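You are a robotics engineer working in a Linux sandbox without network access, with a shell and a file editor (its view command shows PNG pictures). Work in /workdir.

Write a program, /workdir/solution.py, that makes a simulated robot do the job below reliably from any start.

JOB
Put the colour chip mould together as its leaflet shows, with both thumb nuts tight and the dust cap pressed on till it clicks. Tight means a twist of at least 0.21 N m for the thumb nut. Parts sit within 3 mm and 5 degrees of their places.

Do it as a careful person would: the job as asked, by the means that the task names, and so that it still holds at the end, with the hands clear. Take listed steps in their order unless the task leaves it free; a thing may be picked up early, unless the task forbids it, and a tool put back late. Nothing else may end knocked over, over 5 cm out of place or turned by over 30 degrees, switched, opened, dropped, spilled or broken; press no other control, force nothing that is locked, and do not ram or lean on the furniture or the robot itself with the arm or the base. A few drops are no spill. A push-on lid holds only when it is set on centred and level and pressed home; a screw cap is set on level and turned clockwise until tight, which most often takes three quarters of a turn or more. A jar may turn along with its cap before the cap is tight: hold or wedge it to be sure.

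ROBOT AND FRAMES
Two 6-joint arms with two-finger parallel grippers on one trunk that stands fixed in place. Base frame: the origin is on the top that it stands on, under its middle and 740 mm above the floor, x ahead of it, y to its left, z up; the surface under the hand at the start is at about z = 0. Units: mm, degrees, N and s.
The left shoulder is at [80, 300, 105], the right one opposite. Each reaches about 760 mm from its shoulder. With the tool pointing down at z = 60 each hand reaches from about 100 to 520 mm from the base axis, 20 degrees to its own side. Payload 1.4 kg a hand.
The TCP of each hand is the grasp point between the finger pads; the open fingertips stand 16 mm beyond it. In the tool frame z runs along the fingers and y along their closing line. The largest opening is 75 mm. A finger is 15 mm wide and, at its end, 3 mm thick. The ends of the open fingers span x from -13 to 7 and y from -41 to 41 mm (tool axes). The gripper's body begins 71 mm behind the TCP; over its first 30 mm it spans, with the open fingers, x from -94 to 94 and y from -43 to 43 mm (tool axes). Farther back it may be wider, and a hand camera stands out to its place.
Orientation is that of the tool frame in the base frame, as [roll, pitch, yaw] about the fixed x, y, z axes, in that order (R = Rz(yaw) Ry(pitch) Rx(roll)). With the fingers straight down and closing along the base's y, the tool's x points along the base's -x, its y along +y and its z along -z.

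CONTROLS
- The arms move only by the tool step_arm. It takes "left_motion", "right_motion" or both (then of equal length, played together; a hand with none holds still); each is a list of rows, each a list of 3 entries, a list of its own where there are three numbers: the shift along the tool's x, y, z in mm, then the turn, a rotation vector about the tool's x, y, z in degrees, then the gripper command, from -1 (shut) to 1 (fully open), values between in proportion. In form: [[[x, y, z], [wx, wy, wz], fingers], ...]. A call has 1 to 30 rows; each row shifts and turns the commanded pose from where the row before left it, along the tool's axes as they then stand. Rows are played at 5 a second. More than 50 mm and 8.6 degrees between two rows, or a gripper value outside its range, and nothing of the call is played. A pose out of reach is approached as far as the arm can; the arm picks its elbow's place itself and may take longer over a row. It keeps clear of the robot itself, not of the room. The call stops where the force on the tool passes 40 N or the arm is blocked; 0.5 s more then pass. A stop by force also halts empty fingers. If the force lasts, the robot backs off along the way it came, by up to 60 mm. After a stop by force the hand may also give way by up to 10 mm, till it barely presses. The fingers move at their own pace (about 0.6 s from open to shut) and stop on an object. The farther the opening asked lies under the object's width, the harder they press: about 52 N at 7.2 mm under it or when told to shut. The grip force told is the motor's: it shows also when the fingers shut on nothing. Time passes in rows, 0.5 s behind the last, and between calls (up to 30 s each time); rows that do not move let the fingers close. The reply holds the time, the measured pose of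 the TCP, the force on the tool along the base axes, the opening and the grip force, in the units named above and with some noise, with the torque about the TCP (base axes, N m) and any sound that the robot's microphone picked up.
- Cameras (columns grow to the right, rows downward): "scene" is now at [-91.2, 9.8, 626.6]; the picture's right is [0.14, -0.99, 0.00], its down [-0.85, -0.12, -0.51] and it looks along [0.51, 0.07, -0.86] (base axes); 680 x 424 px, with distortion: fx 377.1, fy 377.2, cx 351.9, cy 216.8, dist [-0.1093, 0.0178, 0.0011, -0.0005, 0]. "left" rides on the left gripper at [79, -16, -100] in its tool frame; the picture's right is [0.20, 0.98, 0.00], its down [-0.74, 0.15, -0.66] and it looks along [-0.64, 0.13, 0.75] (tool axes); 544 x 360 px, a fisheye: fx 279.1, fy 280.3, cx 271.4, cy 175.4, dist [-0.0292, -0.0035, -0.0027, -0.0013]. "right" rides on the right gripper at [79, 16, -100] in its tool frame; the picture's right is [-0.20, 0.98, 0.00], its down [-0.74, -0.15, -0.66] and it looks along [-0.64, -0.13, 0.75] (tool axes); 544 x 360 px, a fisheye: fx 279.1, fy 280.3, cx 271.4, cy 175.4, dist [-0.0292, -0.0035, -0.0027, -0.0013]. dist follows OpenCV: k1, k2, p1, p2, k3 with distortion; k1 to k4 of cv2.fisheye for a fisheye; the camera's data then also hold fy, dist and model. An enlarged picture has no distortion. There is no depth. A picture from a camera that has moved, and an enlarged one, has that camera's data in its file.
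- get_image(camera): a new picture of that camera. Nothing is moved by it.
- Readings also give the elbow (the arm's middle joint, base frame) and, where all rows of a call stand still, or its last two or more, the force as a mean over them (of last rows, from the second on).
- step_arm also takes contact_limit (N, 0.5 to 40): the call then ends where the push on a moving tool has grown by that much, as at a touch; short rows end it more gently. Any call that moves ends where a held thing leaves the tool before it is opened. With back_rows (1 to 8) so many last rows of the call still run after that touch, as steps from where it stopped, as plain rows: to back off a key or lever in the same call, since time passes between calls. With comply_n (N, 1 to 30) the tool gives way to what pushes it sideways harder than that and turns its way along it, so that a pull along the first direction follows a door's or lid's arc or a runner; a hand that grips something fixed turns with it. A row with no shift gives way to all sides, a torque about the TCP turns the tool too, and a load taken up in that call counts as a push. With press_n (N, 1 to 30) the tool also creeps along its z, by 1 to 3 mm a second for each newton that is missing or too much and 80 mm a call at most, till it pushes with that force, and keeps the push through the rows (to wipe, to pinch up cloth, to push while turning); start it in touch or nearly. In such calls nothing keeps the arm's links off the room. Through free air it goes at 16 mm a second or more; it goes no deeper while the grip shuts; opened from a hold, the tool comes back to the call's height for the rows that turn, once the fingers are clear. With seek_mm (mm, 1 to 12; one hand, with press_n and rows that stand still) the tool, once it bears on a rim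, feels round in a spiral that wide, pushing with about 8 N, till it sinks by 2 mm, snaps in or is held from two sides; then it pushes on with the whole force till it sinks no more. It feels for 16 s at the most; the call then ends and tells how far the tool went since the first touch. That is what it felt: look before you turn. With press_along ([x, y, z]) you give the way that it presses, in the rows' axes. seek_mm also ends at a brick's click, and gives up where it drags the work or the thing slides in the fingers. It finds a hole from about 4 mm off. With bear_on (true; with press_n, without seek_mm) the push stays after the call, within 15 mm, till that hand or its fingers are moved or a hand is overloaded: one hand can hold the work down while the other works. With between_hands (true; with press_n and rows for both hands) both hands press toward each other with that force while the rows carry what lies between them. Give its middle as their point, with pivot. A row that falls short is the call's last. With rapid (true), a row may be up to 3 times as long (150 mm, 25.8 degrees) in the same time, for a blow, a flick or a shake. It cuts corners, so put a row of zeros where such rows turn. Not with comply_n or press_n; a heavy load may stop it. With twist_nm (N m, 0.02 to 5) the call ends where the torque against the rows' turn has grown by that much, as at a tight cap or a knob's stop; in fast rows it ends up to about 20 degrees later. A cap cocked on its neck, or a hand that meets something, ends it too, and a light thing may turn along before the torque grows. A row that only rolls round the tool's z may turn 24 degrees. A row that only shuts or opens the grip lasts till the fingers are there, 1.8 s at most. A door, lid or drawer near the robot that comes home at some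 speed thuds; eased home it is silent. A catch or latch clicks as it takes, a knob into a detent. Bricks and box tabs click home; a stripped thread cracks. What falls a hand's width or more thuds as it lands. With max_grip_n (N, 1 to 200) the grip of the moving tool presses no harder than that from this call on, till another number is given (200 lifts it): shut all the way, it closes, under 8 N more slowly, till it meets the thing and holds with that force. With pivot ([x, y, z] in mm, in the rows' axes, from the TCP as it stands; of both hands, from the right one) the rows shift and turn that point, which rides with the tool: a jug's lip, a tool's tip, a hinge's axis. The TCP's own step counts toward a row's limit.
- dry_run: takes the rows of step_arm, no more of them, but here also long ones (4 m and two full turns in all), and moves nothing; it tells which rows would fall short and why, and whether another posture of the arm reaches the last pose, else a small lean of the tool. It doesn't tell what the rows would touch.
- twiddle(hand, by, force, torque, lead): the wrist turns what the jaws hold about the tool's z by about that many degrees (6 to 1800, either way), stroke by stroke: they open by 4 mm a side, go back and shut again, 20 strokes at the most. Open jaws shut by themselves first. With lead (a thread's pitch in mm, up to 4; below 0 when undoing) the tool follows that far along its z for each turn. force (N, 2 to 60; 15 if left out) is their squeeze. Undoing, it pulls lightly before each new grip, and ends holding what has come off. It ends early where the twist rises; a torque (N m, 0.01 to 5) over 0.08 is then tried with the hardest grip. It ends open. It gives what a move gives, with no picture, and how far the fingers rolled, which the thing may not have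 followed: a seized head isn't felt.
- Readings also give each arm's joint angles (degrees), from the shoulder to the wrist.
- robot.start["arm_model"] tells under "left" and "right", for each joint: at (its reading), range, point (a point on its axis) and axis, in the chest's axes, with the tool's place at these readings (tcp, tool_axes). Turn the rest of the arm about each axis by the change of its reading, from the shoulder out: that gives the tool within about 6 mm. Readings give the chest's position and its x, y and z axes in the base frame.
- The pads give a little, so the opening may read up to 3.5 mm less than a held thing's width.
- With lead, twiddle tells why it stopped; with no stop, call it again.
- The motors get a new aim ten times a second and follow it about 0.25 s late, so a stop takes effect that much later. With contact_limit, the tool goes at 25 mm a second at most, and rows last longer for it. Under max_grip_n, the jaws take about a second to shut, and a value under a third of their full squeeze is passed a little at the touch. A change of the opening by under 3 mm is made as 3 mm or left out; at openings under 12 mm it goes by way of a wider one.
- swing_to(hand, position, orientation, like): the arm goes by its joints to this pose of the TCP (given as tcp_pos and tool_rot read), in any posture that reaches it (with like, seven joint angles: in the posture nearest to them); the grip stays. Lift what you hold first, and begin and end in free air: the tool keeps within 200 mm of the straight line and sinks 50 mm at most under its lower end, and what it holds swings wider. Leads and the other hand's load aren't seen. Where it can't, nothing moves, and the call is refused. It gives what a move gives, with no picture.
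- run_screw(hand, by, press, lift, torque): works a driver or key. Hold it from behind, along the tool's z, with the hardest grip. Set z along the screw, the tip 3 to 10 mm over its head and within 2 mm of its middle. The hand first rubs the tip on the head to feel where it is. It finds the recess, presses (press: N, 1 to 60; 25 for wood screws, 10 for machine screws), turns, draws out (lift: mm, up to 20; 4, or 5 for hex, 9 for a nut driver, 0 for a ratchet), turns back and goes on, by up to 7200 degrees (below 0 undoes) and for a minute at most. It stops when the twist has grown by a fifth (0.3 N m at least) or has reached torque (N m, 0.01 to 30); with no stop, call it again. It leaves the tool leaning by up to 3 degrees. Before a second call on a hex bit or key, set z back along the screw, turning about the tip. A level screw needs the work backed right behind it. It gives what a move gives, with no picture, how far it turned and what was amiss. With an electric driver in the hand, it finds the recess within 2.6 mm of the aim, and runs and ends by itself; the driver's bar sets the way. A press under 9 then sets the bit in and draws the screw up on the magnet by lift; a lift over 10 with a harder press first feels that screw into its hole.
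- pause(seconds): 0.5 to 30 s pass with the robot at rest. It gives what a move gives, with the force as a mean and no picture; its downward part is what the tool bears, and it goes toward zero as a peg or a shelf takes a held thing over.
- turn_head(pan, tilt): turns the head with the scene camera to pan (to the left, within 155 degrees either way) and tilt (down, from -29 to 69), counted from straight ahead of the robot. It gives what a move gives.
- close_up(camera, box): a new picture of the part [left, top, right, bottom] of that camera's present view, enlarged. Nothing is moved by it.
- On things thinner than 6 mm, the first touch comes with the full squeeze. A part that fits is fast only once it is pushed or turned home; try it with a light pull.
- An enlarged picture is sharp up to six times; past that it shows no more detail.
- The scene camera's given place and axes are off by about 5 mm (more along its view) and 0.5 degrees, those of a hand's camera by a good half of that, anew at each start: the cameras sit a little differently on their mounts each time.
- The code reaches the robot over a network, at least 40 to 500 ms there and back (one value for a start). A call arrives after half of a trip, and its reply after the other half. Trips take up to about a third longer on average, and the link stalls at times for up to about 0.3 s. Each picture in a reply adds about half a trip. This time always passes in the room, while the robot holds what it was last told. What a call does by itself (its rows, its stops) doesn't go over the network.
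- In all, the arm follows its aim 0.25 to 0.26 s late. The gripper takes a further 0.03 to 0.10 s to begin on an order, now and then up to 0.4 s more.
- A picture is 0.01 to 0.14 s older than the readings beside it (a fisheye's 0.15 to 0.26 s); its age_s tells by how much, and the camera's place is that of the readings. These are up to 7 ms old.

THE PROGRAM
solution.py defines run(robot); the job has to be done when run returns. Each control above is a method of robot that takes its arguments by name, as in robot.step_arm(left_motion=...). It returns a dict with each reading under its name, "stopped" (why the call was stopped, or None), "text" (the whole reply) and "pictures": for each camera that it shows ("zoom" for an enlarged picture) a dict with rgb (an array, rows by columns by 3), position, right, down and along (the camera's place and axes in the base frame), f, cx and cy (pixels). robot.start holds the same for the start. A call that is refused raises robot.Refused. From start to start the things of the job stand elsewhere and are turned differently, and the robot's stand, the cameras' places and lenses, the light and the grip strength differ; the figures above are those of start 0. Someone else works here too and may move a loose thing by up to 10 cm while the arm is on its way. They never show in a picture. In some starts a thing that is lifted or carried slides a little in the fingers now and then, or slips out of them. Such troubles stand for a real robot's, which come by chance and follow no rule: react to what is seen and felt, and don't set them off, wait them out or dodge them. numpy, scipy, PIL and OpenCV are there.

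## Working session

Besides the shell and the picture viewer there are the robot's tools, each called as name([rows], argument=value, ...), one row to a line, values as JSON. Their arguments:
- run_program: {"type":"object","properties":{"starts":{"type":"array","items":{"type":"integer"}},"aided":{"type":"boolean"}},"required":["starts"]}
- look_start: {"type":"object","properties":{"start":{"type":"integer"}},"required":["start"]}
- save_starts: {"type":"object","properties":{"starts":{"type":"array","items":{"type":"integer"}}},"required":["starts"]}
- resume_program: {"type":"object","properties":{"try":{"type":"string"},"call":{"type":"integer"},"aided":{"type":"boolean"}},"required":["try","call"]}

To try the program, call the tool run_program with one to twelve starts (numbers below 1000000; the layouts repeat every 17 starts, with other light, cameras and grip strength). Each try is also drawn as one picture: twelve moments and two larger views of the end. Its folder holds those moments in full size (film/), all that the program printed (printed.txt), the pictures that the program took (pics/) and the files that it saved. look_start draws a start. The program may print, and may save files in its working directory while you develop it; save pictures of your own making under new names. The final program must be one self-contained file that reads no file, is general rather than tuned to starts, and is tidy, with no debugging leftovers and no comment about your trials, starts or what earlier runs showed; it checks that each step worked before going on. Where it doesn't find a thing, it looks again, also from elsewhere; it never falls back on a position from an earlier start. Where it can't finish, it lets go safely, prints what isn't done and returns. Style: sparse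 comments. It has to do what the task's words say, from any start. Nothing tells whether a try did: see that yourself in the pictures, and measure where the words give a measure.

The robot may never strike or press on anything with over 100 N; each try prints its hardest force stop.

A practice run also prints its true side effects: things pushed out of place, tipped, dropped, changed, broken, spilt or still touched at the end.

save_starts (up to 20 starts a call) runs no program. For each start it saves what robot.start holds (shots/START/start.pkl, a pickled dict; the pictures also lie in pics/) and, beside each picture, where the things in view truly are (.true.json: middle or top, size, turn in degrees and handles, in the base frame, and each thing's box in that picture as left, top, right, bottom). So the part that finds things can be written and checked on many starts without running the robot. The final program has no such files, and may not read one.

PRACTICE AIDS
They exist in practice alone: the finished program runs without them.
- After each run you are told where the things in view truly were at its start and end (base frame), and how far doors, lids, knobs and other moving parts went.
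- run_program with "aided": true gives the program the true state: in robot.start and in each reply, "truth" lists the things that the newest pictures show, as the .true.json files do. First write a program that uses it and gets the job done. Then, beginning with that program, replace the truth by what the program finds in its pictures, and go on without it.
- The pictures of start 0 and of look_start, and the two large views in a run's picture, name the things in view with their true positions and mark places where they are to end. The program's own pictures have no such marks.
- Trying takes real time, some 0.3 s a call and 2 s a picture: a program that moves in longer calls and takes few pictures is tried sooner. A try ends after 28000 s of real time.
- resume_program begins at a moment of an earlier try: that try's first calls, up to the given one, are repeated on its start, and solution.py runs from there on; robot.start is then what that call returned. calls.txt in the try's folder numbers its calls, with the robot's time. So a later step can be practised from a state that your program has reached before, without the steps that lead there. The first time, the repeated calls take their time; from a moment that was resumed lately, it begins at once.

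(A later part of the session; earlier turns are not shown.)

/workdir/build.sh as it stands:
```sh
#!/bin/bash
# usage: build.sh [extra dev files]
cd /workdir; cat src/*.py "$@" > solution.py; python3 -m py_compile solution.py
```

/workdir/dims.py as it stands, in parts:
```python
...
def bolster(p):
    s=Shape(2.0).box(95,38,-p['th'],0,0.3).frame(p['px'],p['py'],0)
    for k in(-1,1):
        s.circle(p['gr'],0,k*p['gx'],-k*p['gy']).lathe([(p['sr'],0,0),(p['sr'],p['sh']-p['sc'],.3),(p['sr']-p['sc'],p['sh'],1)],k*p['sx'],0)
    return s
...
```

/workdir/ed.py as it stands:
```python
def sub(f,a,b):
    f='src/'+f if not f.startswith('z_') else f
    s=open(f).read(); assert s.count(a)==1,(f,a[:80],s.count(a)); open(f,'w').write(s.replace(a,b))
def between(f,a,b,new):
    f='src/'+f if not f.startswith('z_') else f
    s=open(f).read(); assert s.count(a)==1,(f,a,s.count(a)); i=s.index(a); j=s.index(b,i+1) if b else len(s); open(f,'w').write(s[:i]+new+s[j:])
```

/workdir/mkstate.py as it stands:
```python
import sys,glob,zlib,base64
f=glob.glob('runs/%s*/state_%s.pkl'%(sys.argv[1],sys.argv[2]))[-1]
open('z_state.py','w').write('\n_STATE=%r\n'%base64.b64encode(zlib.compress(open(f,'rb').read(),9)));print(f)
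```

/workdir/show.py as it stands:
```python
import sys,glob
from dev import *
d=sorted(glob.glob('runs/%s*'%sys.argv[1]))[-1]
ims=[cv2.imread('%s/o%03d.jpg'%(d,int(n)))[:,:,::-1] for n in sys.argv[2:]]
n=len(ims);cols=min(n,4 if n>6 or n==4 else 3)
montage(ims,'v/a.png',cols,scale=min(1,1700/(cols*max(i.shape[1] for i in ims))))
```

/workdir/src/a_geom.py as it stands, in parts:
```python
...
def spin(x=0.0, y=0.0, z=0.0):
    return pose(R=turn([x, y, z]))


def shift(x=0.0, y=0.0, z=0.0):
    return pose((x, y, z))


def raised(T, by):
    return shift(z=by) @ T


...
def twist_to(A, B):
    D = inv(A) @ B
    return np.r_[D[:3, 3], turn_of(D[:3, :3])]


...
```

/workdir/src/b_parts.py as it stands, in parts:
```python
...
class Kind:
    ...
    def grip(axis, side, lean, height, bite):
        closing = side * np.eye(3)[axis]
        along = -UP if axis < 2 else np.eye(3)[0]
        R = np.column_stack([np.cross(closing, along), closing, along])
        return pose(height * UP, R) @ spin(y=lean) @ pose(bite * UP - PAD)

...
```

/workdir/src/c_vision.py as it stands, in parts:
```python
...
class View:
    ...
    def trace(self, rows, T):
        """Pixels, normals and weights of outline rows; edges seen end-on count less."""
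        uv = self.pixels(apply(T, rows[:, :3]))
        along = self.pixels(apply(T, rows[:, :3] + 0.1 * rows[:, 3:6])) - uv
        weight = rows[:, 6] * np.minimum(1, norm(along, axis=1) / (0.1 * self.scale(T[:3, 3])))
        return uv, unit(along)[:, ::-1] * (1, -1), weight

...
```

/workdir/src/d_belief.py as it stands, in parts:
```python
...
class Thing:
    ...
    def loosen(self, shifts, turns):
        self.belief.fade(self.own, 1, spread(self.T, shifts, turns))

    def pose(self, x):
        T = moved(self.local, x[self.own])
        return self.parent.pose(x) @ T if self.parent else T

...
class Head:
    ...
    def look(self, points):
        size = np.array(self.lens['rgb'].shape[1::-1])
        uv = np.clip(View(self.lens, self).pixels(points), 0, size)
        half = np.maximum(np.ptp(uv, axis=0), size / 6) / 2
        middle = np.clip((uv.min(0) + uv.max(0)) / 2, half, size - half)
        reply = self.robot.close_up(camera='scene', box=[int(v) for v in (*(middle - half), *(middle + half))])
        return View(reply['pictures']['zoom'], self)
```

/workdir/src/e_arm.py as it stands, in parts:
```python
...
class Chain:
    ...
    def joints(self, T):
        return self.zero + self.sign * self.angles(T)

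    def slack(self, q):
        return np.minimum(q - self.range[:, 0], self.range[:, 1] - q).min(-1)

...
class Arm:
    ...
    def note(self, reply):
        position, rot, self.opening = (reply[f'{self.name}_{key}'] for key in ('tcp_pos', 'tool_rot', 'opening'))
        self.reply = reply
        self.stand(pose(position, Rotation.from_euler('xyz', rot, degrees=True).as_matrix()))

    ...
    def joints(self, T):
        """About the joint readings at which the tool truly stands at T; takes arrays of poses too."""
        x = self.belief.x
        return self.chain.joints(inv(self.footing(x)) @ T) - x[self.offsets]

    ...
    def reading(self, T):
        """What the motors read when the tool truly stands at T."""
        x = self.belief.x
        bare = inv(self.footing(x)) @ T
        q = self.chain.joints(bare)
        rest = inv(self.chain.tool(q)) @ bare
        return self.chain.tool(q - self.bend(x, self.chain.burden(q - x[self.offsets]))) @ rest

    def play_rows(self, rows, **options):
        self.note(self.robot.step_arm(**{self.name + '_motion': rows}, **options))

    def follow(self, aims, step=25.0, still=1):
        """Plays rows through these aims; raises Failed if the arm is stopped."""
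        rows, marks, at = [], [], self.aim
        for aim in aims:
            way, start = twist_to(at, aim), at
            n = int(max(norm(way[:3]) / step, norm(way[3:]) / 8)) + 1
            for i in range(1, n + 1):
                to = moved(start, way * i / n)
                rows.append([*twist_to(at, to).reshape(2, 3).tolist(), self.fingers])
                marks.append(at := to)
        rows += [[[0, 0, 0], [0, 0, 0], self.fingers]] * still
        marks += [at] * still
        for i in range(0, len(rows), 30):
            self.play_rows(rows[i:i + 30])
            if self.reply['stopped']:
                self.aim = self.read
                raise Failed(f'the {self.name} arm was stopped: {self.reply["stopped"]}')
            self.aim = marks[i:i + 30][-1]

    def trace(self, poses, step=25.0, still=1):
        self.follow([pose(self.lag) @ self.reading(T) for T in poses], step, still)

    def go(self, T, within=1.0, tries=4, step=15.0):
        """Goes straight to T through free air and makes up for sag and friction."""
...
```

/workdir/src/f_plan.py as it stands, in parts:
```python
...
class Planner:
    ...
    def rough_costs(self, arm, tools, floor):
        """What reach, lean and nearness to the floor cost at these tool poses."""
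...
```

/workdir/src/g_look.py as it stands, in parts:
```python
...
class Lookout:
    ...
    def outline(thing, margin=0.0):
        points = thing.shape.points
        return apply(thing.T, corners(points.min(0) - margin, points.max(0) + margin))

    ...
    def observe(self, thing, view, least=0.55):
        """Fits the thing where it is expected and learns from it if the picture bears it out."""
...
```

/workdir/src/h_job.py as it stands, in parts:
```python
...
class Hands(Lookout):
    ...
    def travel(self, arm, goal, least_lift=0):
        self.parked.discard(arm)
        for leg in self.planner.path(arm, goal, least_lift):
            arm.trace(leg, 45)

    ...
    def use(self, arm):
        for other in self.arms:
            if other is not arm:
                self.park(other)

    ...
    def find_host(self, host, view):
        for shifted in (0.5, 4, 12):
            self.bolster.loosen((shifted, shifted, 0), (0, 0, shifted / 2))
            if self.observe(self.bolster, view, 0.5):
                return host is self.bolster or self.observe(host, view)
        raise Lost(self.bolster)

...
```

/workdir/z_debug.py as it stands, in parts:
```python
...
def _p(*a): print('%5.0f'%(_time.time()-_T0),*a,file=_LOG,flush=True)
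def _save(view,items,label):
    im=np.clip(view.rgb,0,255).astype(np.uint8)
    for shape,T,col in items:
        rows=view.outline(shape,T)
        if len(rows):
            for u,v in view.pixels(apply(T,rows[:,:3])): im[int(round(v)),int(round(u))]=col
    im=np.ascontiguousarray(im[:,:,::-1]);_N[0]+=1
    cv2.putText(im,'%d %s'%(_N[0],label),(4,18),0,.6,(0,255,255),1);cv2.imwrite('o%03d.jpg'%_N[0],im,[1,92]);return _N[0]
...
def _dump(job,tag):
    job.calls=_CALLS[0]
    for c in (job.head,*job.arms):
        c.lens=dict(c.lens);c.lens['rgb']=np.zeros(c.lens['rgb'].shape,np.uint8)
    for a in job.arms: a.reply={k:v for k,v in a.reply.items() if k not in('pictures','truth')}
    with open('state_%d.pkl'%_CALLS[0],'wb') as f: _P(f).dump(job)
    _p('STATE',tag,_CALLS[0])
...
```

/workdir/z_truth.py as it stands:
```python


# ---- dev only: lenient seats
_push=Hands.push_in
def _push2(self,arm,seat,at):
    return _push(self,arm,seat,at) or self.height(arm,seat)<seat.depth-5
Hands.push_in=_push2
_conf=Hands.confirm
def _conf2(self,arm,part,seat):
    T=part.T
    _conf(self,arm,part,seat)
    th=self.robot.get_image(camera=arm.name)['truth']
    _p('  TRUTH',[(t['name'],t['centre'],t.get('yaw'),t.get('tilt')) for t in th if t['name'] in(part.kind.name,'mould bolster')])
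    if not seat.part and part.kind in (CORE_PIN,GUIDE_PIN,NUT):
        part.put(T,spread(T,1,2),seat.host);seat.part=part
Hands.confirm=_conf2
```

run_program(starts=[22], aided=true)

```text
start 22: the program ran to its end; ended at 918 s after 544 calls; force stops 0; side effects: none; picture: runs/015_start22/film.png
truly, at the start (base frame, mm): mould bolster middle [245.0, 15.0, 42.0], turned -90.0 degrees; cavity insert middle [325.0, 260.0, 21.0], turned 32.0 degrees; guide pin middle [438.0, 51.0, 29.0], turned -82.0 degrees; core pin middle [457.0, 313.0, 23.0], turned 85.0 degrees; cavity insert middle [331.0, 187.0, 21.0], turned -41.0 degrees; guide pin middle [450.0, 135.0, 29.0], turned -58.0 degrees; core pin middle [471.0, 221.0, 15.0], turned 32.0 degrees; runner block middle [89.0, 58.0, 13.0], turned -96.0 degrees; top plate middle [390.0, -5.0, 23.0], turned -90.0 degrees; sprue bush middle [299.0, -175.0, 25.0], turned -95.0 degrees; locating ring middle [394.0, -260.0, 14.0], turned -96.0 degrees; dust cap middle [311.0, -269.0, 16.0], turned -100.0 degrees; thumb nut middle [156.0, -70.0, 10.0], turned -94.0 degrees; thumb nut middle [213.0, -179.0, 17.0], turned -178.0 degrees; orange t-shirt middle [353.0, 464.0, 32.0], its own corners (two of the hem, then the upper outer ends) [[393.0, 417.0, 2.0], [353.0, 481.0, 1.0], [372.0, 575.0, 7.0], [422.0, 495.0, 13.0]], the middle of its top edge [374.0, 584.0, 4.0], 19% lying open; folded orange t-shirt middle [281.0, -428.0, 31.0], turned -89.0 degrees
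truly, at the end (base frame, mm): mould bolster middle [245.0, 15.0, 42.0], turned -90.0 degrees; guide pin middle [229.0, -43.0, 39.0], turned -105.0 degrees; core pin middle [234.0, 51.0, 43.0], turned 79.0 degrees; cavity insert middle [245.0, 42.0, 31.0], turned 90.0 degrees; guide pin middle [261.0, 73.0, 39.0], turned -119.0 degrees; core pin middle [256.0, -23.0, 43.0], turned -57.0 degrees; runner block middle [245.0, 14.0, 31.0], turned -90.0 degrees; top plate middle [245.0, 15.0, 51.0], turned -90.0 degrees; sprue bush middle [299.0, -175.0, 25.0], turned -95.0 degrees; locating ring middle [394.0, -260.0, 14.0], turned -96.0 degrees; dust cap middle [311.0, -269.0, 16.0], turned -100.0 degrees; thumb nut middle [245.0, -65.0, 74.0], turned -59.0 degrees; thumb nut middle [245.0, 95.0, 74.0], turned -95.0 degrees; blue kit board middle [315.0, 15.0, 12.0], turned -90.0 degrees; orange t-shirt middle [353.0, 464.0, 32.0], its own corners (two of the hem, then the upper outer ends) [[393.0, 417.0, 2.0], [353.0, 481.0, 1.0], [372.0, 575.0, 7.0], [422.0, 495.0, 13.0]], the middle of its top edge [374.0, 584.0, 4.0], 19% lying open; mould leaflet middle [590.0, 15.0, 133.0], turned -90.0 degrees
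```

```bash
cd /workdir && cat > lg.sh <<'E'
#!/bin/bash
# key lines of a run log
for d in "$@"; do for f in runs/$d*/log.txt; do echo "== $f"; grep -E "SURVEY|TROUBLE|INSTALLED|NOT SEATED|STOPPED|SOUND|stir|TIGHT|PRESS|END" $f | cut -c1-${W:-150}; done; done
E
chmod +x lg.sh; ./lg.sh 015; grep -E "STATE|scan|CAL" runs/015_start22/log.txt | cut -c1-200; grep -v "  go \|  grip\|  held" runs/015_start22/log.txt | sed -n '/before top plate/,$p' | cut -c1-150 | grep -E "height|stir|TRUTH|plan"
```

```text
== runs/015_start22/log.txt
  133 SURVEY missing [] off [ 2.7 -0.4  0.1]
  228 INSTALLED runner block [ 0.5 -0.1 -1.5  0.2  0.6 -0.1] clock 202.4 call 110
  295 INSTALLED cavity insert [ 0.1 -0.   0.4 -0.9 -0.4  0.1] clock 268.3 call 148
  407 INSTALLED cavity insert [-1.1  0.2  0.5  0.4  0.  -0.1] clock 364.8 call 205
  451   stir 2.5
  469 INSTALLED core pin [ -0.3  -0.2  -0.7   0.   -0.6 -45. ] clock 422.7 call 238
  525 INSTALLED core pin [ -0.   -0.1  -0.6   1.    1.1 -45. ] clock 480.3 call 274
  570 INSTALLED guide pin [   0.4   -0.     1.2   -0.2    0.2 -135. ] clock 522.6 call 301
  620 INSTALLED guide pin [  0.6   0.3  -0.4   0.5  -1.3 120. ] clock 569.3 call 332
  682 INSTALLED top plate [-0.4  0.2 -0.6  0.7  0.3 -0.1] clock 624.8 call 369
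  737   stir 2.5
  747   stir 4.0
  775   stir 2.5
  785   stir 4.0
  813   stir 2.5
  823   stir 4.0
  845   stir 2.5
  852   stir 4.0
  861 TROUBLE the thumb nut does not go in call 435
  883 TROUBLE the thumb nut is not where it was call 449
  921 INSTALLED thumb nut [ -0.4   0.4   0.8  -0.4   0.5 -60. ] clock 818.8 call 478
  987   stir 2.5
  994   stir 4.0
 1030 INSTALLED thumb nut [ 0.4 -0.5  1.1 -0.2  0.7 75. ] clock 916.6 call 544
   33 scan top plate 6 [[394.0, -6.0, 23.0]]
   68 scan cavity insert 29 [[335.0, 186.0, 21.0], [330.0, 259.0, 21.0]]
   71 scan locating ring 29 [[397.0, -262.0, 14.0]]
   72 scan dust cap 29 [[314.0, -271.0, 16.0]]
   78 scan runner block 29 [[91.0, 58.0, 13.0]]
   86 scan thumb nut 29 [[160.0, -72.0, 7.0], [216.0, -181.0, 17.0]]
   96 scan sprue bush 29 [[302.0, -177.0, 25.0]]
  109 scan guide pin 29 [[443.0, 49.0, 29.0], [454.0, 134.0, 29.0]]
  117 scan core pin 29 [[463.0, 312.0, 22.0], [479.0, 221.0, 13.0]]
  154 CAL left [ 1.1  0.2  0.3  0.8  1.4 -2.3 -0.1 -0.  -0.  -0.1  0.1 -0.   0.   0.   0.   0.7  0.3  0.7  9.5 -0.9  0.4  0.1 -0.8 -0.   3.   0.2 -2.3 -0.6 -0.4 -0.2]
  182 CAL right [-0.1  0.2 -0.4 -0.7 -0.8 -0.6  0.1  0.   0.   0.1 -0.2 -0.   0.   0.  -0.   0.6  0.4  0.6 -2.7  1.   0.   0.2 -0.3 -0.  -0.8 -0.2 -1.3 -0.5  0.7  0.1]
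  182 STATE before runner block 78
  228 STATE after runner block 110
  228 STATE before cavity insert 110
  407 STATE after cavity insert 205
  407 STATE before core pin 205
  525 STATE after core pin 274
  525 STATE before guide pin 274
  621 STATE after guide pin 332
  621 STATE before top plate 332
  682 STATE after top plate 369
  682 STATE before thumb nut 369
  941 scan thumb nut 8 [[204.0, -276.0, 17.0]]
 1030 STATE after thumb nut 544
  621 plan top plate left cost 19.9 from [393.1  -4.2  28.9] z [-0.  -1.4 -9.9] to [247.4  15.9  57.1] z [-0.  -1.4 -9.9] seat 0 [64, 64]
  621 plan top plate left cost 19.9 from [393.1  -4.2  28.9] z [-0.  -1.4 -9.9] to [247.4  15.9  57.1] z [-0.  -1.4 -9.9] seat 0 [64, 64]
  628 plan top plate left cost 19.0 from [391.8  -5.2  28.6] z [-0.  -1.4 -9.9] to [247.4  16.   57.1] z [-0.  -1.4 -9.9] seat 0 [64, 64]
  663   height 35.9 off [ 0.1 -0.1] F [1.5, -1.1, -2.3]
  664   height 30.9 off [-0.5 -0.4] F [-0.1, 0.1, -2.2]
  666   height 24.9 off [0.6 0.5] F [0.7, -0.1, -2.4]
  668   height 16.6 off [-0.3  0.3] F [0.9, 0.6, -3.7]
  670   height 8.4 off [-0.2  0.3] F [-0.7, 0.0, -3.6]
  672   height 0.7 off [0.  0.2] F [-0.1, 1.3, -0.6]
  682   TRUTH [('mould bolster', [245.0, 15.0, 42.0], -90.0, 0), ('top plate', [245.0, 15.0, 51.0], -90.0, 0)]
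  682 plan thumb nut left cost 22.5 from [154.6 -71.7  20.8] z [ 3.3 -0.3 -9.4] to [245.6  95.4  88.3] z [ 0.9 -0.9 -9.9] seat 0 [39, 39]
  683 plan thumb nut right cost 20.1 from [ 214.1 -182.3   28.7] z [ 1.1  0.7 -9.9] to [245.5 -67.9  85. ] z [ 0.9  0.9 -9.9] seat 1 [39, 39]
  683 plan thumb nut right cost 20.1 from [ 214.1 -182.3   28.7] z [ 1.1  0.7 -9.9] to [245.5 -67.9  85. ] z [ 0.9  0.9 -9.9] seat 1 [39, 39]
  697 plan thumb nut right cost 18.9 from [ 212.  -179.3   28.7] z [ 1.   0.9 -9.9] to [245.4 -67.9  85.2] z [ 0.9  0.9 -9.9] seat 1 [39, 39]
  731   height 13.9 off [-0.1  0.1] F [0.2, -0.8, -0.1]
  734   height 10.1 off [-0.4  0.2] F [0.0, 0.6, 5.0]
  737   height 10.0 off [-0.5  0.1] F [0.9, 0.8, 7.0]
  737   stir 2.5
  747   height 10.1 off [-0.4  0. ] F [-0.4, 0.4, 3.3]
  747   stir 4.0
  758   height 10.0 off [-0.5  0.1] F [-0.9, -0.9, 1.9]
  758   height 10.0 off [-0.5  0.1] F [-0.9, -0.9, 1.9]
  769   height 14.8 off [0.4 0.2] F [-0.6, 0.2, -0.4]
  772   height 10.2 off [ 1.  -0.7] F [-0.3, 0.1, 3.2]
  775   height 10.2 off [ 0.9 -0.6] F [-0.3, 1.3, 7.4]
  775   stir 2.5
  785   height 10.2 off [ 0.8 -0.8] F [-0.4, -1.0, 2.2]
  785   stir 4.0
  795   height 10.3 off [ 0.4 -1.4] F [-1.6, -2.4, 2.8]
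  795   height 10.3 off [ 0.4 -1.4] F [-1.6, -2.4, 2.8]
  807   height 14.6 off [0.1 0.3] F [0.2, -0.1, -1.4]
  810   height 10.3 off [0.2 0.1] F [0.5, 0.0, 4.6]
  813   height 10.1 off [0.3 0.1] F [0.3, 0.5, 6.7]
  813   stir 2.5
  823   height 10.2 off [0.4 0.4] F [-0.5, 0.0, 2.9]
  823   stir 4.0
  831   height 10.2 off [0.4 0.3] F [0.2, -0.4, 3.6]
  831   height 10.2 off [0.4 0.3] F [0.2, -0.4, 3.6]
  840   height 14.6 off [-0.5  0.3] F [-1.2, 0.5, -0.2]
  843   height 10.3 off [ 0.9 -0.4] F [0.1, 0.0, 3.9]
  845   height 10.1 off [ 0.8 -0.5] F [-0.7, 0.6, 6.2]
  845   stir 2.5
  852   height 10.2 off [ 1.1 -0.1] F [-0.9, -0.8, 3.2]
  852   stir 4.0
  860   height 10.2 off [ 1.1 -0.1] F [-0.3, -0.8, 2.3]
  860   height 10.2 off [ 1.1 -0.1] F [-0.3, -0.8, 2.3]
  879 plan thumb nut right cost 21.9 from [154.7 -72.2  20.9] z [ 3.3  0.1 -9.5] to [245.4 -68.2  88.1] z [ 0.9  0.9 -9.9] seat 1 [39, 39]
  879 plan thumb nut right cost 18.9 from [ 215.2 -179.5   27.2] z [ 1.1  1.  -9.9] to [245.7 -67.9  85.1] z [ 0.9  0.9 -9.9] seat 1 [39, 39]
  880 plan thumb nut right cost 18.9 from [ 215.2 -179.5   27.2] z [ 1.1  1.  -9.9] to [245.7 -67.9  85.1] z [ 0.9  0.9 -9.9] seat 1 [39, 39]
  884 plan thumb nut right cost 21.9 from [154.7 -72.2  20.9] z [ 3.3  0.1 -9.5] to [245.4 -68.2  88.1] z [ 0.9  0.9 -9.9] seat 1 [39, 39]
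  885 plan thumb nut right cost 21.9 from [154.7 -72.2  20.9] z [ 3.3  0.1 -9.5] to [245.4 -68.2  88.1] z [ 0.9  0.9 -9.9] seat 1 [39, 39]
  890 plan thumb nut right cost 20.1 from [156.6 -69.9  24.4] z [ 2.6  0.  -9.6] to [245.4 -68.2  88.1] z [ 0.9  0.9 -9.9] seat 1 [39, 39]
  910   height 15.0 off [0.  0.6] F [-0.7, 0.0, 0.2]
  911   height 8.8 off [-1.4  1.6] F [0.6, 0.3, -0.3]
  914   height -0.4 off [-1.9  2.1] F [1.5, 1.5, 2.3]
  921   TRUTH [('mould bolster', [245.0, 15.0, 42.0], -90.0, 0), ('thumb nut', [245.0, -65.0, 74.0], -59.0, 0), ('thumb nut', [203.0, -274.0, 17.0], 1
  941 plan thumb nut right cost 21.7 from [ 201.4 -274.8   28.3] z [ 2.3 -1.3 -9.6] to [246.   90.9  85. ] z [ 1.3  2.3 -9.7] seat 0 [39, 39]
  941 plan thumb nut right cost 21.7 from [ 201.4 -274.8   28.3] z [ 2.3 -1.3 -9.6] to [246.   90.9  85. ] z [ 1.3  2.3 -9.7] seat 0 [39, 39]
  948 plan thumb nut right cost 20.7 from [ 202.  -272.4   28.2] z [ 2.3 -1.3 -9.6] to [246.   91.   85.1] z [ 1.3  2.3 -9.7] seat 0 [39, 39]
  982   height 16.7 off [ 1.  -0.5] F [0.8, -0.6, 0.1]
  984   height 11.6 off [ 0.5 -0.1] F [0.0, 0.6, 0.5]
  987   height 11.3 off [ 0.5 -0.2] F [0.5, 2.1, 3.4]
  987   stir 2.5
  994   height 11.3 off [ 1.7 -0.8] F [-1.4, -0.8, -1.0]
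  994   stir 4.0
 1002   height 10.2 off [ 1.5 -0.5] F [-0.7, -2.7, -1.4]
 1002   height 10.2 off [ 1.5 -0.5] F [-0.7, -2.7, -1.4]
 1012   height 13.6 off [-0.8  0.3] F [-0.5, 0.1, -0.9]
 1015   height 8.8 off [ 2.1 -1.1] F [0.5, 1.4, 0.5]
 1018   height 1.0 off [ 2.2 -1.7] F [1.5, 0.5, 0.3]
 1021   height 1.1 off [ 2.3 -1.6] F [1.4, 1.5, 2.8]
 1030   TRUTH [('mould bolster', [245.0, 15.0, 42.0], -90.0, 0), ('thumb nut', [245.0, -65.0, 74.0], -59.0, 0), ('thumb nut', [245.0, 95.0, 74.0], -95
```

```bash
cd /workdir && sed -n '/before thumb nut/,$p' runs/015_start22/log.txt | grep -E "  o[0-9]|held" | cut -c1-150 | sed -n '1,16p;40,75p'
```

```text
  697   o124 polish thumb nut 0.74 [ 214.  -177.6   15.9] axis [-0.1 -0.  10. ]
  697   o125 thumb nut score 0.75 seen 158 sur 1 d [ 0.4  0.2 -0.8] [ 0.1 -0.2  0. ] at [ 213.7 -177.8   16.2]
  701   o126 thumb nut score 0.80 seen 154 sur 1 d [0.4 0.4 0.3] [ 0.2  0.1 -0. ] at [ 214.  -177.5   17.2]
  712   o127 thumb nut score 0.88 seen 125 sur 4 d [ 1.6  0.8 -1. ] [ 0.5 -0.1  0. ] at [ 213.1 -178.6   57.5]
  712   held [-2.6 -0.4 12.1] axis [ -7.   -0.3 -56.9]
  717   o128 thumb nut score 0.93 seen 125 sur 2 d [ 0.8  0.5 -1. ] [-0.  0. -0.] at [246.3 -67.4 108.4]
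  717   held [-3.2 -0.5 13. ] axis [ -7.   -0.3 -56.9]
  718   o129 bolster score 0.91 seen 586 sur 3 d [-1.5  1.5  0.7] [0.2 0.  0.2] at [245.5  15.2  31.1]
  725   o130 thumb nut score 0.87 seen 125 sur 0 d [-0.1 -0.2  0.3] [-0. -0. -0.] at [245.7 -67.   91.7]
  725   held [-3.1 -0.5 12.6] axis [ -7.1  -0.2 -56.9]
  725   o131 bolster score 0.95 seen 211 sur 3 d [1.  0.1 0.2] [ 0.1  0.1 -0.1] at [247.6  14.2  30.6]
  763   o132 thumb nut score 0.87 seen 125 sur 0 d [-0.  -0.1  0.1] [-0. -0. -0.] at [246.7 -66.5  90.9]
  763   held [-3.  -0.5 12.6] axis [ -7.1  -0.2 -56.9]
  764   o133 bolster score 0.96 seen 192 sur 2 d [ 0.7 -0.1 -0.1] [ 0.1  0.1 -0.1] at [247.8  13.8  30.4]
  801   o134 thumb nut score 0.87 seen 125 sur 0 d [ 0.  0. -0.] [ 0.  -0.1 -0. ] at [246.7 -67.6  91.9]
  801   held [-3.  -0.5 12.6] axis [ -7.   -0.2 -56.9]
  962   held [-0.6 -0.4 11.6] axis [-14.3  -0.3 -55.5]
  970   o154 thumb nut score 0.82 seen 134 sur 9 d [ 1.2  1.4 -2. ] [ 0.8 -0.3  0. ] at [248.3  92.  108.3]
  970   held [-1.6 -0.6 13.7] axis [-13.4  -0.5 -55.7]
  971   o155 bolster score 0.93 seen 264 sur 1 d [-0.7 -0.4 -0.2] [-0.   0.1  0.2] at [246.5  13.5  30.3]
  976   o156 thumb nut score 0.85 seen 135 sur 3 d [-0.6 -0.8  1.4] [-1.1  0.4 -0. ] at [246.1  92.3  94.8]
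  977   held [-1.1 -0.5 12.3] axis [-14.5  -0.3 -55.4]
  977   o157 bolster score 0.89 seen 71 sur 4 d [ 0.3  1.3 -1.5] [ 0.   0.1 -0.1] at [247.4  15.   29. ]
 1007   o158 thumb nut score 0.86 seen 135 sur 0 d [-0.2 -0.2  0.2] [ 0.  -0.1  0. ] at [246.9  92.9  94.6]
 1007   held [-1.  -0.5 12.1] axis [-14.5  -0.2 -55.4]
 1007   o159 bolster score 0.86 seen 75 sur 1 d [ 0.5  0.5 -0.5] [ 0.1  0.1 -0.1] at [247.5  14.7  30. ]
 1028   o160 bolster score 0.99 seen 71 sur 2 d [ 0.7 -0.6 -0.2] [-0.1 -0.1 -0.1] at [248.   13.8  30.3]
 1028   o161 thumb nut score 0.71 seen 155 sur 2 d [0.8 0.6 1. ] [-0.4 -0.6 -0. ] at [248.9  94.6  74.7]
```

```bash
cd /workdir && python3 show.py 015 126 127 129 130 131 161
```

```text
(no output)
```

View /workdir/v/a.png

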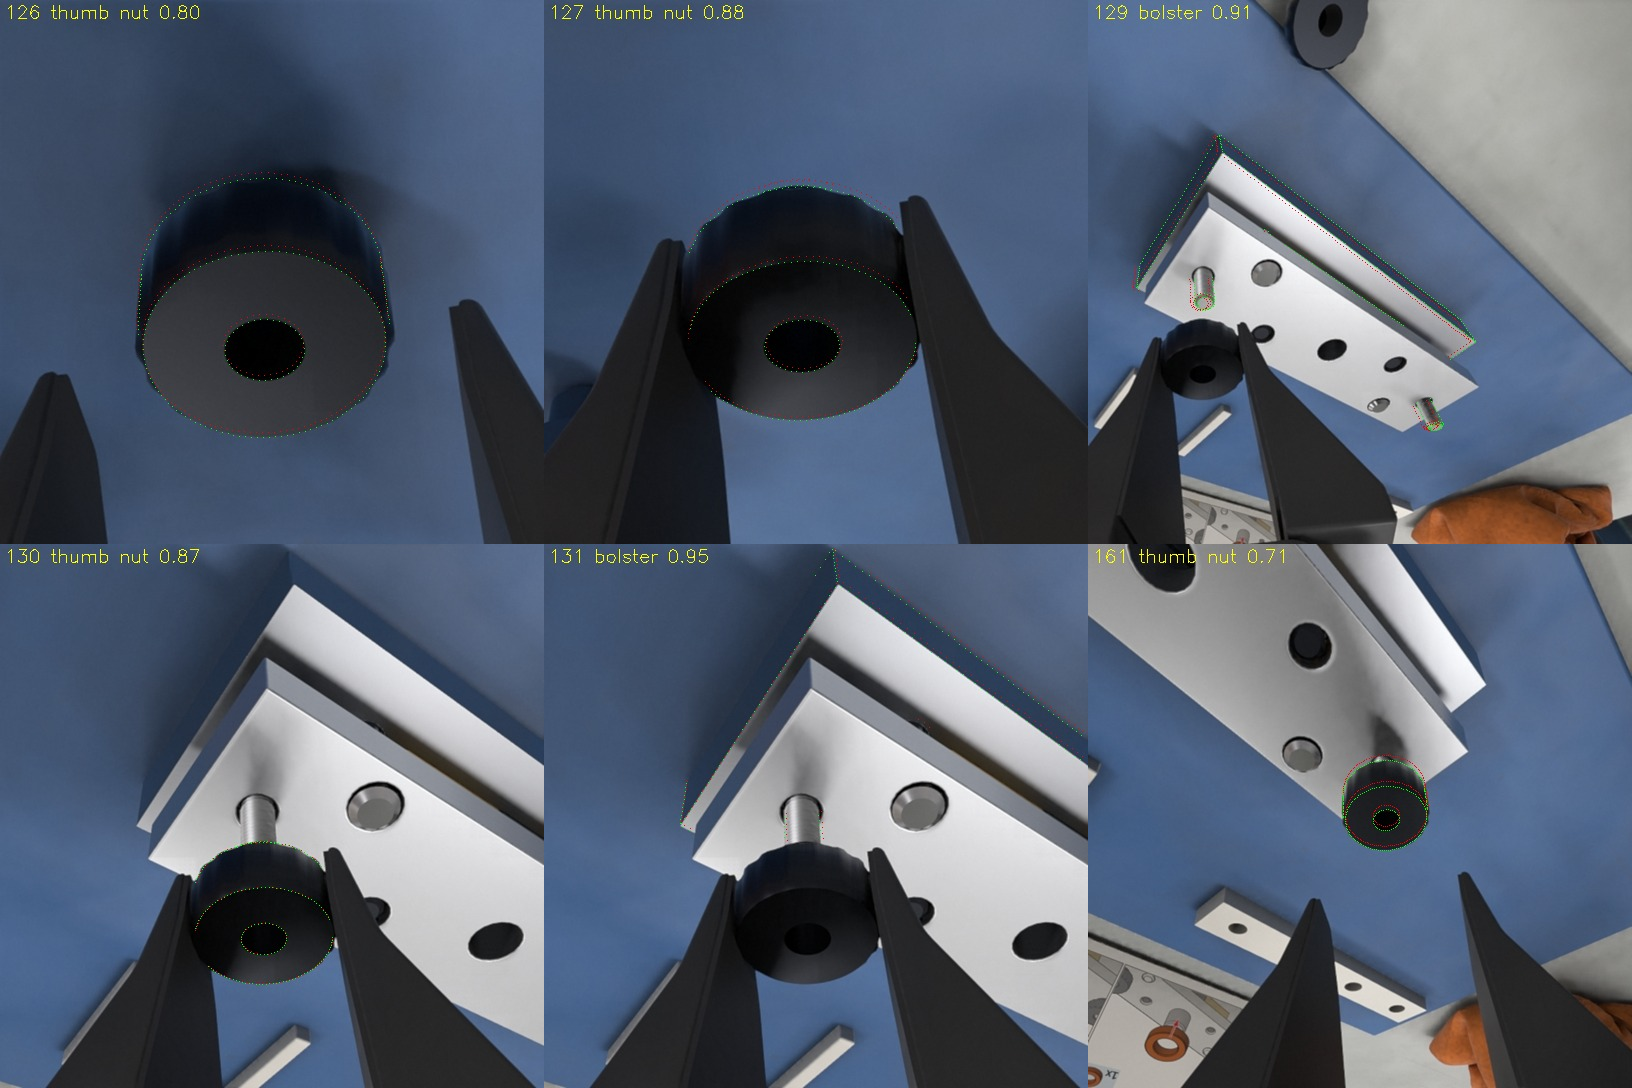

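```bash
cd /workdir && cat > z_exp.py <<'E'

def _over(job,T,opening):
    best=None
    for arm in job.arms:
        tools=np.array([T@spin(z=a)@spin(y=180) for a in range(0,360,10)])
        c=job.planner.rough_costs(arm,tools,0)+0.05*np.abs(arm.joints(tools)[:,5])
        if best is None or c.min()<best[0]: best=(c.min(),arm,tools[c.argmin()])
    return best
def _truth(job,arm,names):
    th=job.robot.get_image(camera=arm.name)['truth']
    _p('  TRUTH',[(t['name'],t['centre'],t.get('yaw'),t.get('tilt')) for t in th if t['name'] in names])
def _resumed(job):
    for nut in job.done['thumb nut']:
        c,arm,T=_over(job,job.bolster.T@shift(80*np.sign(nut.local[0,3]),0,44+12),40)
        job.use(arm);arm.grip(40)
        job.travel(arm,raised(T,30))
        v=arm.look(job.outline(nut,40));job.find_host(job.bolster,v);job.observe(nut,v)
        T=pose(nut.T[:3,3]+(0,0,12),T[:3,:3])
        arm.go(raised(T,5),1);arm.go(T,.6)
        for i in range(4):
            r=job.robot.twiddle(hand=arm.name,by=1080,force=15,torque=0.3,lead=1.25)
            arm.note(r);_p(r['text']);_p({k:v for k,v in r.items() if not k.startswith(('left','right','text','pict','truth'))})
            _p('T',arm.T[:3,3]-T[:3,3],arm.q)
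            _truth(job,arm,('thumb nut','mould bolster'))
            v=arm.look(job.outline(nut,30));_save(v,[],'after')
            if r['stopped'] or 'twist' in r['text'].split('\n')[0]: break
        arm.aim=arm.read
        arm.trace([raised(arm.T,40)],10)
E
python3 mkstate.py 015 544; ./build.sh z_truth.py z_debug.py z_exp.py z_state.py
```

```text
runs/015_start22/state_544.pkl
```

resume_program(try="015_start22", call=544, aided=true)

```text
start 22: the program ran to its end; ended at 1186 s after 32 calls; force stops 0; side effects: none; picture: runs/016_start22/film.png
truly, at the start (base frame, mm): mould bolster middle [245.0, 15.0, 42.0], turned -90.0 degrees; cavity insert middle [325.0, 260.0, 21.0], turned 32.0 degrees; guide pin middle [438.0, 51.0, 29.0], turned -82.0 degrees; core pin middle [457.0, 313.0, 23.0], turned 85.0 degrees; cavity insert middle [331.0, 187.0, 21.0], turned -41.0 degrees; guide pin middle [450.0, 135.0, 29.0], turned -58.0 degrees; core pin middle [471.0, 221.0, 15.0], turned 32.0 degrees; runner block middle [89.0, 58.0, 13.0], turned -96.0 degrees; top plate middle [390.0, -5.0, 23.0], turned -90.0 degrees; sprue bush middle [299.0, -175.0, 25.0], turned -95.0 degrees; locating ring middle [394.0, -260.0, 14.0], turned -96.0 degrees; dust cap middle [311.0, -269.0, 16.0], turned -100.0 degrees; thumb nut middle [156.0, -70.0, 10.0], turned -94.0 degrees; thumb nut middle [213.0, -179.0, 17.0], turned -178.0 degrees; orange t-shirt middle [353.0, 464.0, 32.0], its own corners (two of the hem, then the upper outer ends) [[393.0, 417.0, 2.0], [353.0, 481.0, 1.0], [372.0, 575.0, 7.0], [422.0, 495.0, 13.0]], the middle of its top edge [374.0, 584.0, 4.0], 19% lying open; folded orange t-shirt middle [281.0, -428.0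, 31.0], turned -89.0 degrees
truly, at the end (base frame, mm): mould bolster middle [245.0, 14.0, 42.0], turned -90.0 degrees; cavity insert middle [245.0, -14.0, 31.0], turned -90.0 degrees; guide pin middle [230.0, -43.0, 39.0], turned -117.0 degrees; core pin middle [234.0, 52.0, 43.0], turned 79.0 degrees; cavity insert middle [245.0, 42.0, 31.0], turned 90.0 degrees; guide pin middle [261.0, 72.0, 39.0], turned -124.0 degrees; core pin middle [256.0, -23.0, 43.0], turned -56.0 degrees; runner block middle [245.0, 14.0, 31.0], turned -90.0 degrees; top plate middle [245.0, 15.0, 51.0], turned -89.0 degrees; sprue bush middle [299.0, -175.0, 25.0], turned -95.0 degrees; locating ring middle [394.0, -260.0, 14.0], turned -96.0 degrees; dust cap middle [311.0, -269.0, 16.0], turned -100.0 degrees; thumb nut middle [245.0, -66.0, 73.0], turned -152.0 degrees; thumb nut middle [245.0, 94.0, 72.0], turned -178.0 degrees; blue kit board middle [315.0, 15.0, 12.0], turned -90.0 degrees; orange t-shirt middle [353.0, 464.0, 32.0], its own corners (two of the hem, then the upper outer ends) [[393.0, 417.0, 2.0], [353.0, 481.0, 1.0], [372.0, 575.0, 7.0], [422.0, 495.0, 13.0]], the middle of its top edge [374.0, 584.0, 4.0], 19% lying open
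```

```bash
cd /workdir; grep -v "^right_\|^left_\|^chest\|^head" runs/016_start22/log.txt | cut -c1-420 | head -70
```

```text
 1138   grip left 40 -> 39.9 0.0
 1145   o1 bolster score 0.96 seen 342 sur 1 d [-0.9  0.1 -0.1] [-0.   0.1 -0.1] at [246.8  14.2  30.4]
 1145   o2 thumb nut score 0.71 seen 158 sur 5 d [ 0.  -1.  -0.8] [-0.1  0.1  0. ] at [248.3  93.6  74. ]
 1147   go [248.   94.   91.8] miss [-0.4  0.7 -0.6] [ 0.  -0.1  0.2] lag [ 1.  -1.  -1.6]
 1148   go [248.   94.   86.8] miss [ 0.1 -0.2  0.9] [-0.2 -0.3  0.1] lag [ 1.  -1.  -1.6]
 1294 clock: 1028.4
fingers rolled: 820.0
strokes: 6
 1294 {'stopped': None, 'clock': 1028.4, 'chest position': [-0.1, -0.0, 105.0], 'chest axes': [[1.0, 0.0, 0.0], [0.0, 1.0, 0.0], [0.0, 0.0, 1.0]], 'head pan, tilt': [2.3, 60.0], 'fingers rolled': 820.0, 'strokes': 6}
 1294 T [-7.7 14.8 -7.8] [ 56.2   0.6 114.6  67.   87.7 -84.2]
 1297   TRUTH [('mould bolster', [245.0, 15.0, 42.0], -90.0, 0), ('thumb nut', [245.0, -65.0, 74.0], -59.0, 0), ('thumb nut', [245.0, 95.0, 72.0], 171.0, 0)]
 1386   STOPPED the grip shut on nothing
 1386 clock: 1071.7
fingers rolled: 0.0
strokes: 0
stopped: the grip shut on nothing
 1386 {'stopped': 'the grip shut on nothing', 'clock': 1071.7, 'chest position': [-0.1, -0.0, 105.0], 'chest axes': [[1.0, 0.0, 0.0], [0.0, 1.0, 0.0], [0.0, 0.0, 1.0]], 'head pan, tilt': [2.3, 60.0], 'fingers rolled': 0.0, 'strokes': 0}
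 1386 T [  6.8   0.5 -11.7] [ 37.7   2.9 113.1  61.3  88.3  76.5]
 1387   TRUTH [('mould bolster', [245.0, 15.0, 42.0], -90.0, 0), ('thumb nut', [245.0, -65.0, 74.0], -59.0, 0), ('thumb nut', [245.0, 95.0, 72.0], 171.0, 0)]
 1403   grip right 40 -> 38.9 0.0
 1409   o5 bolster score 0.96 seen 347 sur 2 d [-1.6 -0.3  0.9] [0.1 0.  0.1] at [245.8  13.8  31.4]
 1409   o6 thumb nut score 0.69 seen 158 sur 0 d [ 0.   0.1 -0.3] [ 0.  -0.2 -0. ] at [246.9 -65.7  74. ]
 1412   go [246.8 -65.8  91.2] miss [ 0.2  0.1 -0.9] [ 0.2 -0.2  0. ] lag [0.1 2.7 1.7]
 1414   go [246.8 -65.8  86.2] miss [-0.4  0.1 -0.9] [ 0.2 -0.2  0. ] lag [-0.7  1.7  0.1]
 1533   STOPPED the grip shut on nothing
 1533 clock: 1182.4
fingers rolled: 460.0
strokes: 4
stopped: the grip shut on nothing
 1533 {'stopped': 'the grip shut on nothing', 'clock': 1182.4, 'chest position': [-0.1, -0.0, 105.0], 'chest axes': [[1.0, 0.0, 0.0], [0.0, 1.0, 0.0], [0.0, 0.0, 1.0]], 'head pan, tilt': [2.3, 60.0], 'fingers rolled': 460.0, 'strokes': 4}
 1533 T [  0.   -1.9 -10. ] [ 45.8  14.5 100.   66.3  90.5  36.1]
 1535   TRUTH [('mould bolster', [245.0, 14.0, 42.0], -90.0, 0), ('thumb nut', [245.0, -66.0, 73.0], -152.0, 0), ('thumb nut', [245.0, 94.0, 72.0], -178.0, 0)]
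```

```bash
cd /workdir && python3 - <<'E'
from ed import *
sub('e_arm.py','def follow(self, aims, step=25.0, still=1):','def follow(self, aims, step=25.0, still=1, **options):')
sub('e_arm.py','self.play_rows(rows[i:i + 30])','self.play_rows(rows[i:i + 30], **options)')
sub('e_arm.py','''    def trace(self, poses, step=25.0, still=1):
        self.follow([pose(self.lag) @ self.reading(T) for T in poses], step, still)''','''    def trace(self, poses, step=25.0, still=1, **options):
        self.follow([pose(self.lag) @ self.reading(T) for T in poses], step, still, **options)''')
E
cat > z_exp.py <<'E'

def _truth(job,arm,names):
    th=job.robot.get_image(camera=arm.name)['truth']
    _p('  TRUTH',[(t['name'][-4:],t['centre'],t.get('yaw')) for t in th if t['name'] in names])
def _rep(tag,arm,T):
    _p(tag,'off',arm.T[:3,3]-T[:3,3],'rolllag %.1f'%twist_to(arm.read,arm.aim)[5],'F',arm.reply[arm.name+'_contact_force'],'M',arm.reply[arm.name+'_ft_torque'],arm.opening,arm.reply[arm.name+'_grasp_force'])
def _resumed(job):
    nut=job.done['thumb nut'][1];arm=job.arms[0]
    A=job.bolster.T@shift(80*np.sign(nut.local[0,3]),0,44+12)@spin(y=180)
    ring_=np.array([A@spin(z=a) for a in range(0,360,10)]);q=arm.joints(ring_)
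    _p(np.c_[q[:,5],arm.chain.slack(q)].T)
    A=ring_[np.abs(q[:,5]).argmin()]
    job.use(arm);arm.grip(38);job.travel(arm,raised(A@spin(z=-80),30))
    tight=False
    for i in range(18):
        v=arm.look(job.outline(nut,25));nut.loosen((0,0,.7),0);job.observe(nut,v)
        A=pose(nut.T[:3,3]+(0,0,12),A[:3,:3])
        arm.go(A@spin(z=-80),.8);arm.grip(0,25);_rep('gripped',arm,A)
        if nut.local[2,3]>38.2:
            try: arm.trace([A@spin(z=a) for a in np.linspace(-80,80,21)[1:]],twist_nm=.3)
            except Failed as e: _p(e);tight=True
            _rep('turned',arm,A)
        else:
            for a in range(-72,81,8):
                arm.trace([A@spin(z=a)],still=2);_rep('  at %d'%a,arm,A)
                if abs(arm.reply[arm.name+'_ft_torque'][2])>.6: tight=True;break
        at=twist_to(A,arm.T)[5]
        arm.grip(38);_truth(job,arm,('thumb nut','mould bolster'))
        if tight: break
        arm.trace([A@spin(z=a) for a in np.linspace(at,-80,21)[1:]]);_rep('back',arm,A)
    _dump(job,'end')
E
./build.sh z_truth.py z_debug.py z_exp.py z_state.py
```

```text
(no output)
```

resume_program(try="015_start22", call=544, aided=true)

```text
start 22: the program ran to its end; ended at 1417 s after 258 calls; force stops 0; side effects: none; picture: runs/017_start22/film.png
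truly, at the start (base frame, mm): mould bolster middle [245.0, 15.0, 42.0], turned -90.0 degrees; cavity insert middle [325.0, 260.0, 21.0], turned 32.0 degrees; guide pin middle [438.0, 51.0, 29.0], turned -82.0 degrees; core pin middle [457.0, 313.0, 23.0], turned 85.0 degrees; cavity insert middle [331.0, 187.0, 21.0], turned -41.0 degrees; guide pin middle [450.0, 135.0, 29.0], turned -58.0 degrees; core pin middle [471.0, 221.0, 15.0], turned 32.0 degrees; runner block middle [89.0, 58.0, 13.0], turned -96.0 degrees; top plate middle [390.0, -5.0, 23.0], turned -90.0 degrees; sprue bush middle [299.0, -175.0, 25.0], turned -95.0 degrees; locating ring middle [394.0, -260.0, 14.0], turned -96.0 degrees; dust cap middle [311.0, -269.0, 16.0], turned -100.0 degrees; thumb nut middle [156.0, -70.0, 10.0], turned -94.0 degrees; thumb nut middle [213.0, -179.0, 17.0], turned -178.0 degrees; orange t-shirt middle [353.0, 464.0, 32.0], its own corners (two of the hem, then the upper outer ends) [[393.0, 417.0, 2.0], [353.0, 481.0, 1.0], [372.0, 575.0, 7.0], [422.0, 495.0, 13.0]], the middle of its top edge [374.0, 584.0, 4.0], 19% lying open; folded orange t-shirt middle [281.0, -428.0, 31.0], turned -89.0 degrees
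truly, at the end (base frame, mm): mould bolster middle [246.0, 15.0, 42.0], turned -90.0 degrees; cavity insert middle [246.0, -13.0, 31.0], turned -90.0 degrees; guide pin middle [230.0, -43.0, 39.0], turned -105.0 degrees; core pin middle [235.0, 52.0, 43.0], turned 79.0 degrees; cavity insert middle [246.0, 43.0, 31.0], turned 90.0 degrees; guide pin middle [262.0, 73.0, 39.0], turned -119.0 degrees; core pin middle [257.0, -22.0, 42.0], turned -57.0 degrees; runner block middle [246.0, 15.0, 31.0], turned -90.0 degrees; top plate middle [246.0, 15.0, 55.0], turned -89.0 degrees; sprue bush middle [299.0, -175.0, 25.0], turned -95.0 degrees; locating ring middle [394.0, -260.0, 14.0], turned -96.0 degrees; dust cap middle [311.0, -269.0, 16.0], turned -100.0 degrees; thumb nut middle [246.0, -65.0, 65.0], turned 94.0 degrees; thumb nut middle [246.0, 95.0, 77.0], turned -95.0 degrees; blue kit board middle [315.0, 15.0, 12.0], turned -90.0 degrees; folded orange t-shirt middle [281.0, -428.0, 31.0], turned -89.0 degrees
truly, parts that move: air compressor power switch turns from 0 (shut) to 50 (open) degrees: -0 at the start, -0 to -0 on the way, -0 at the end
Not done: the left arm was stopped: stopped in row 4 (left hand): the held thing left the tool; the commanded pose is now the measured one
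```

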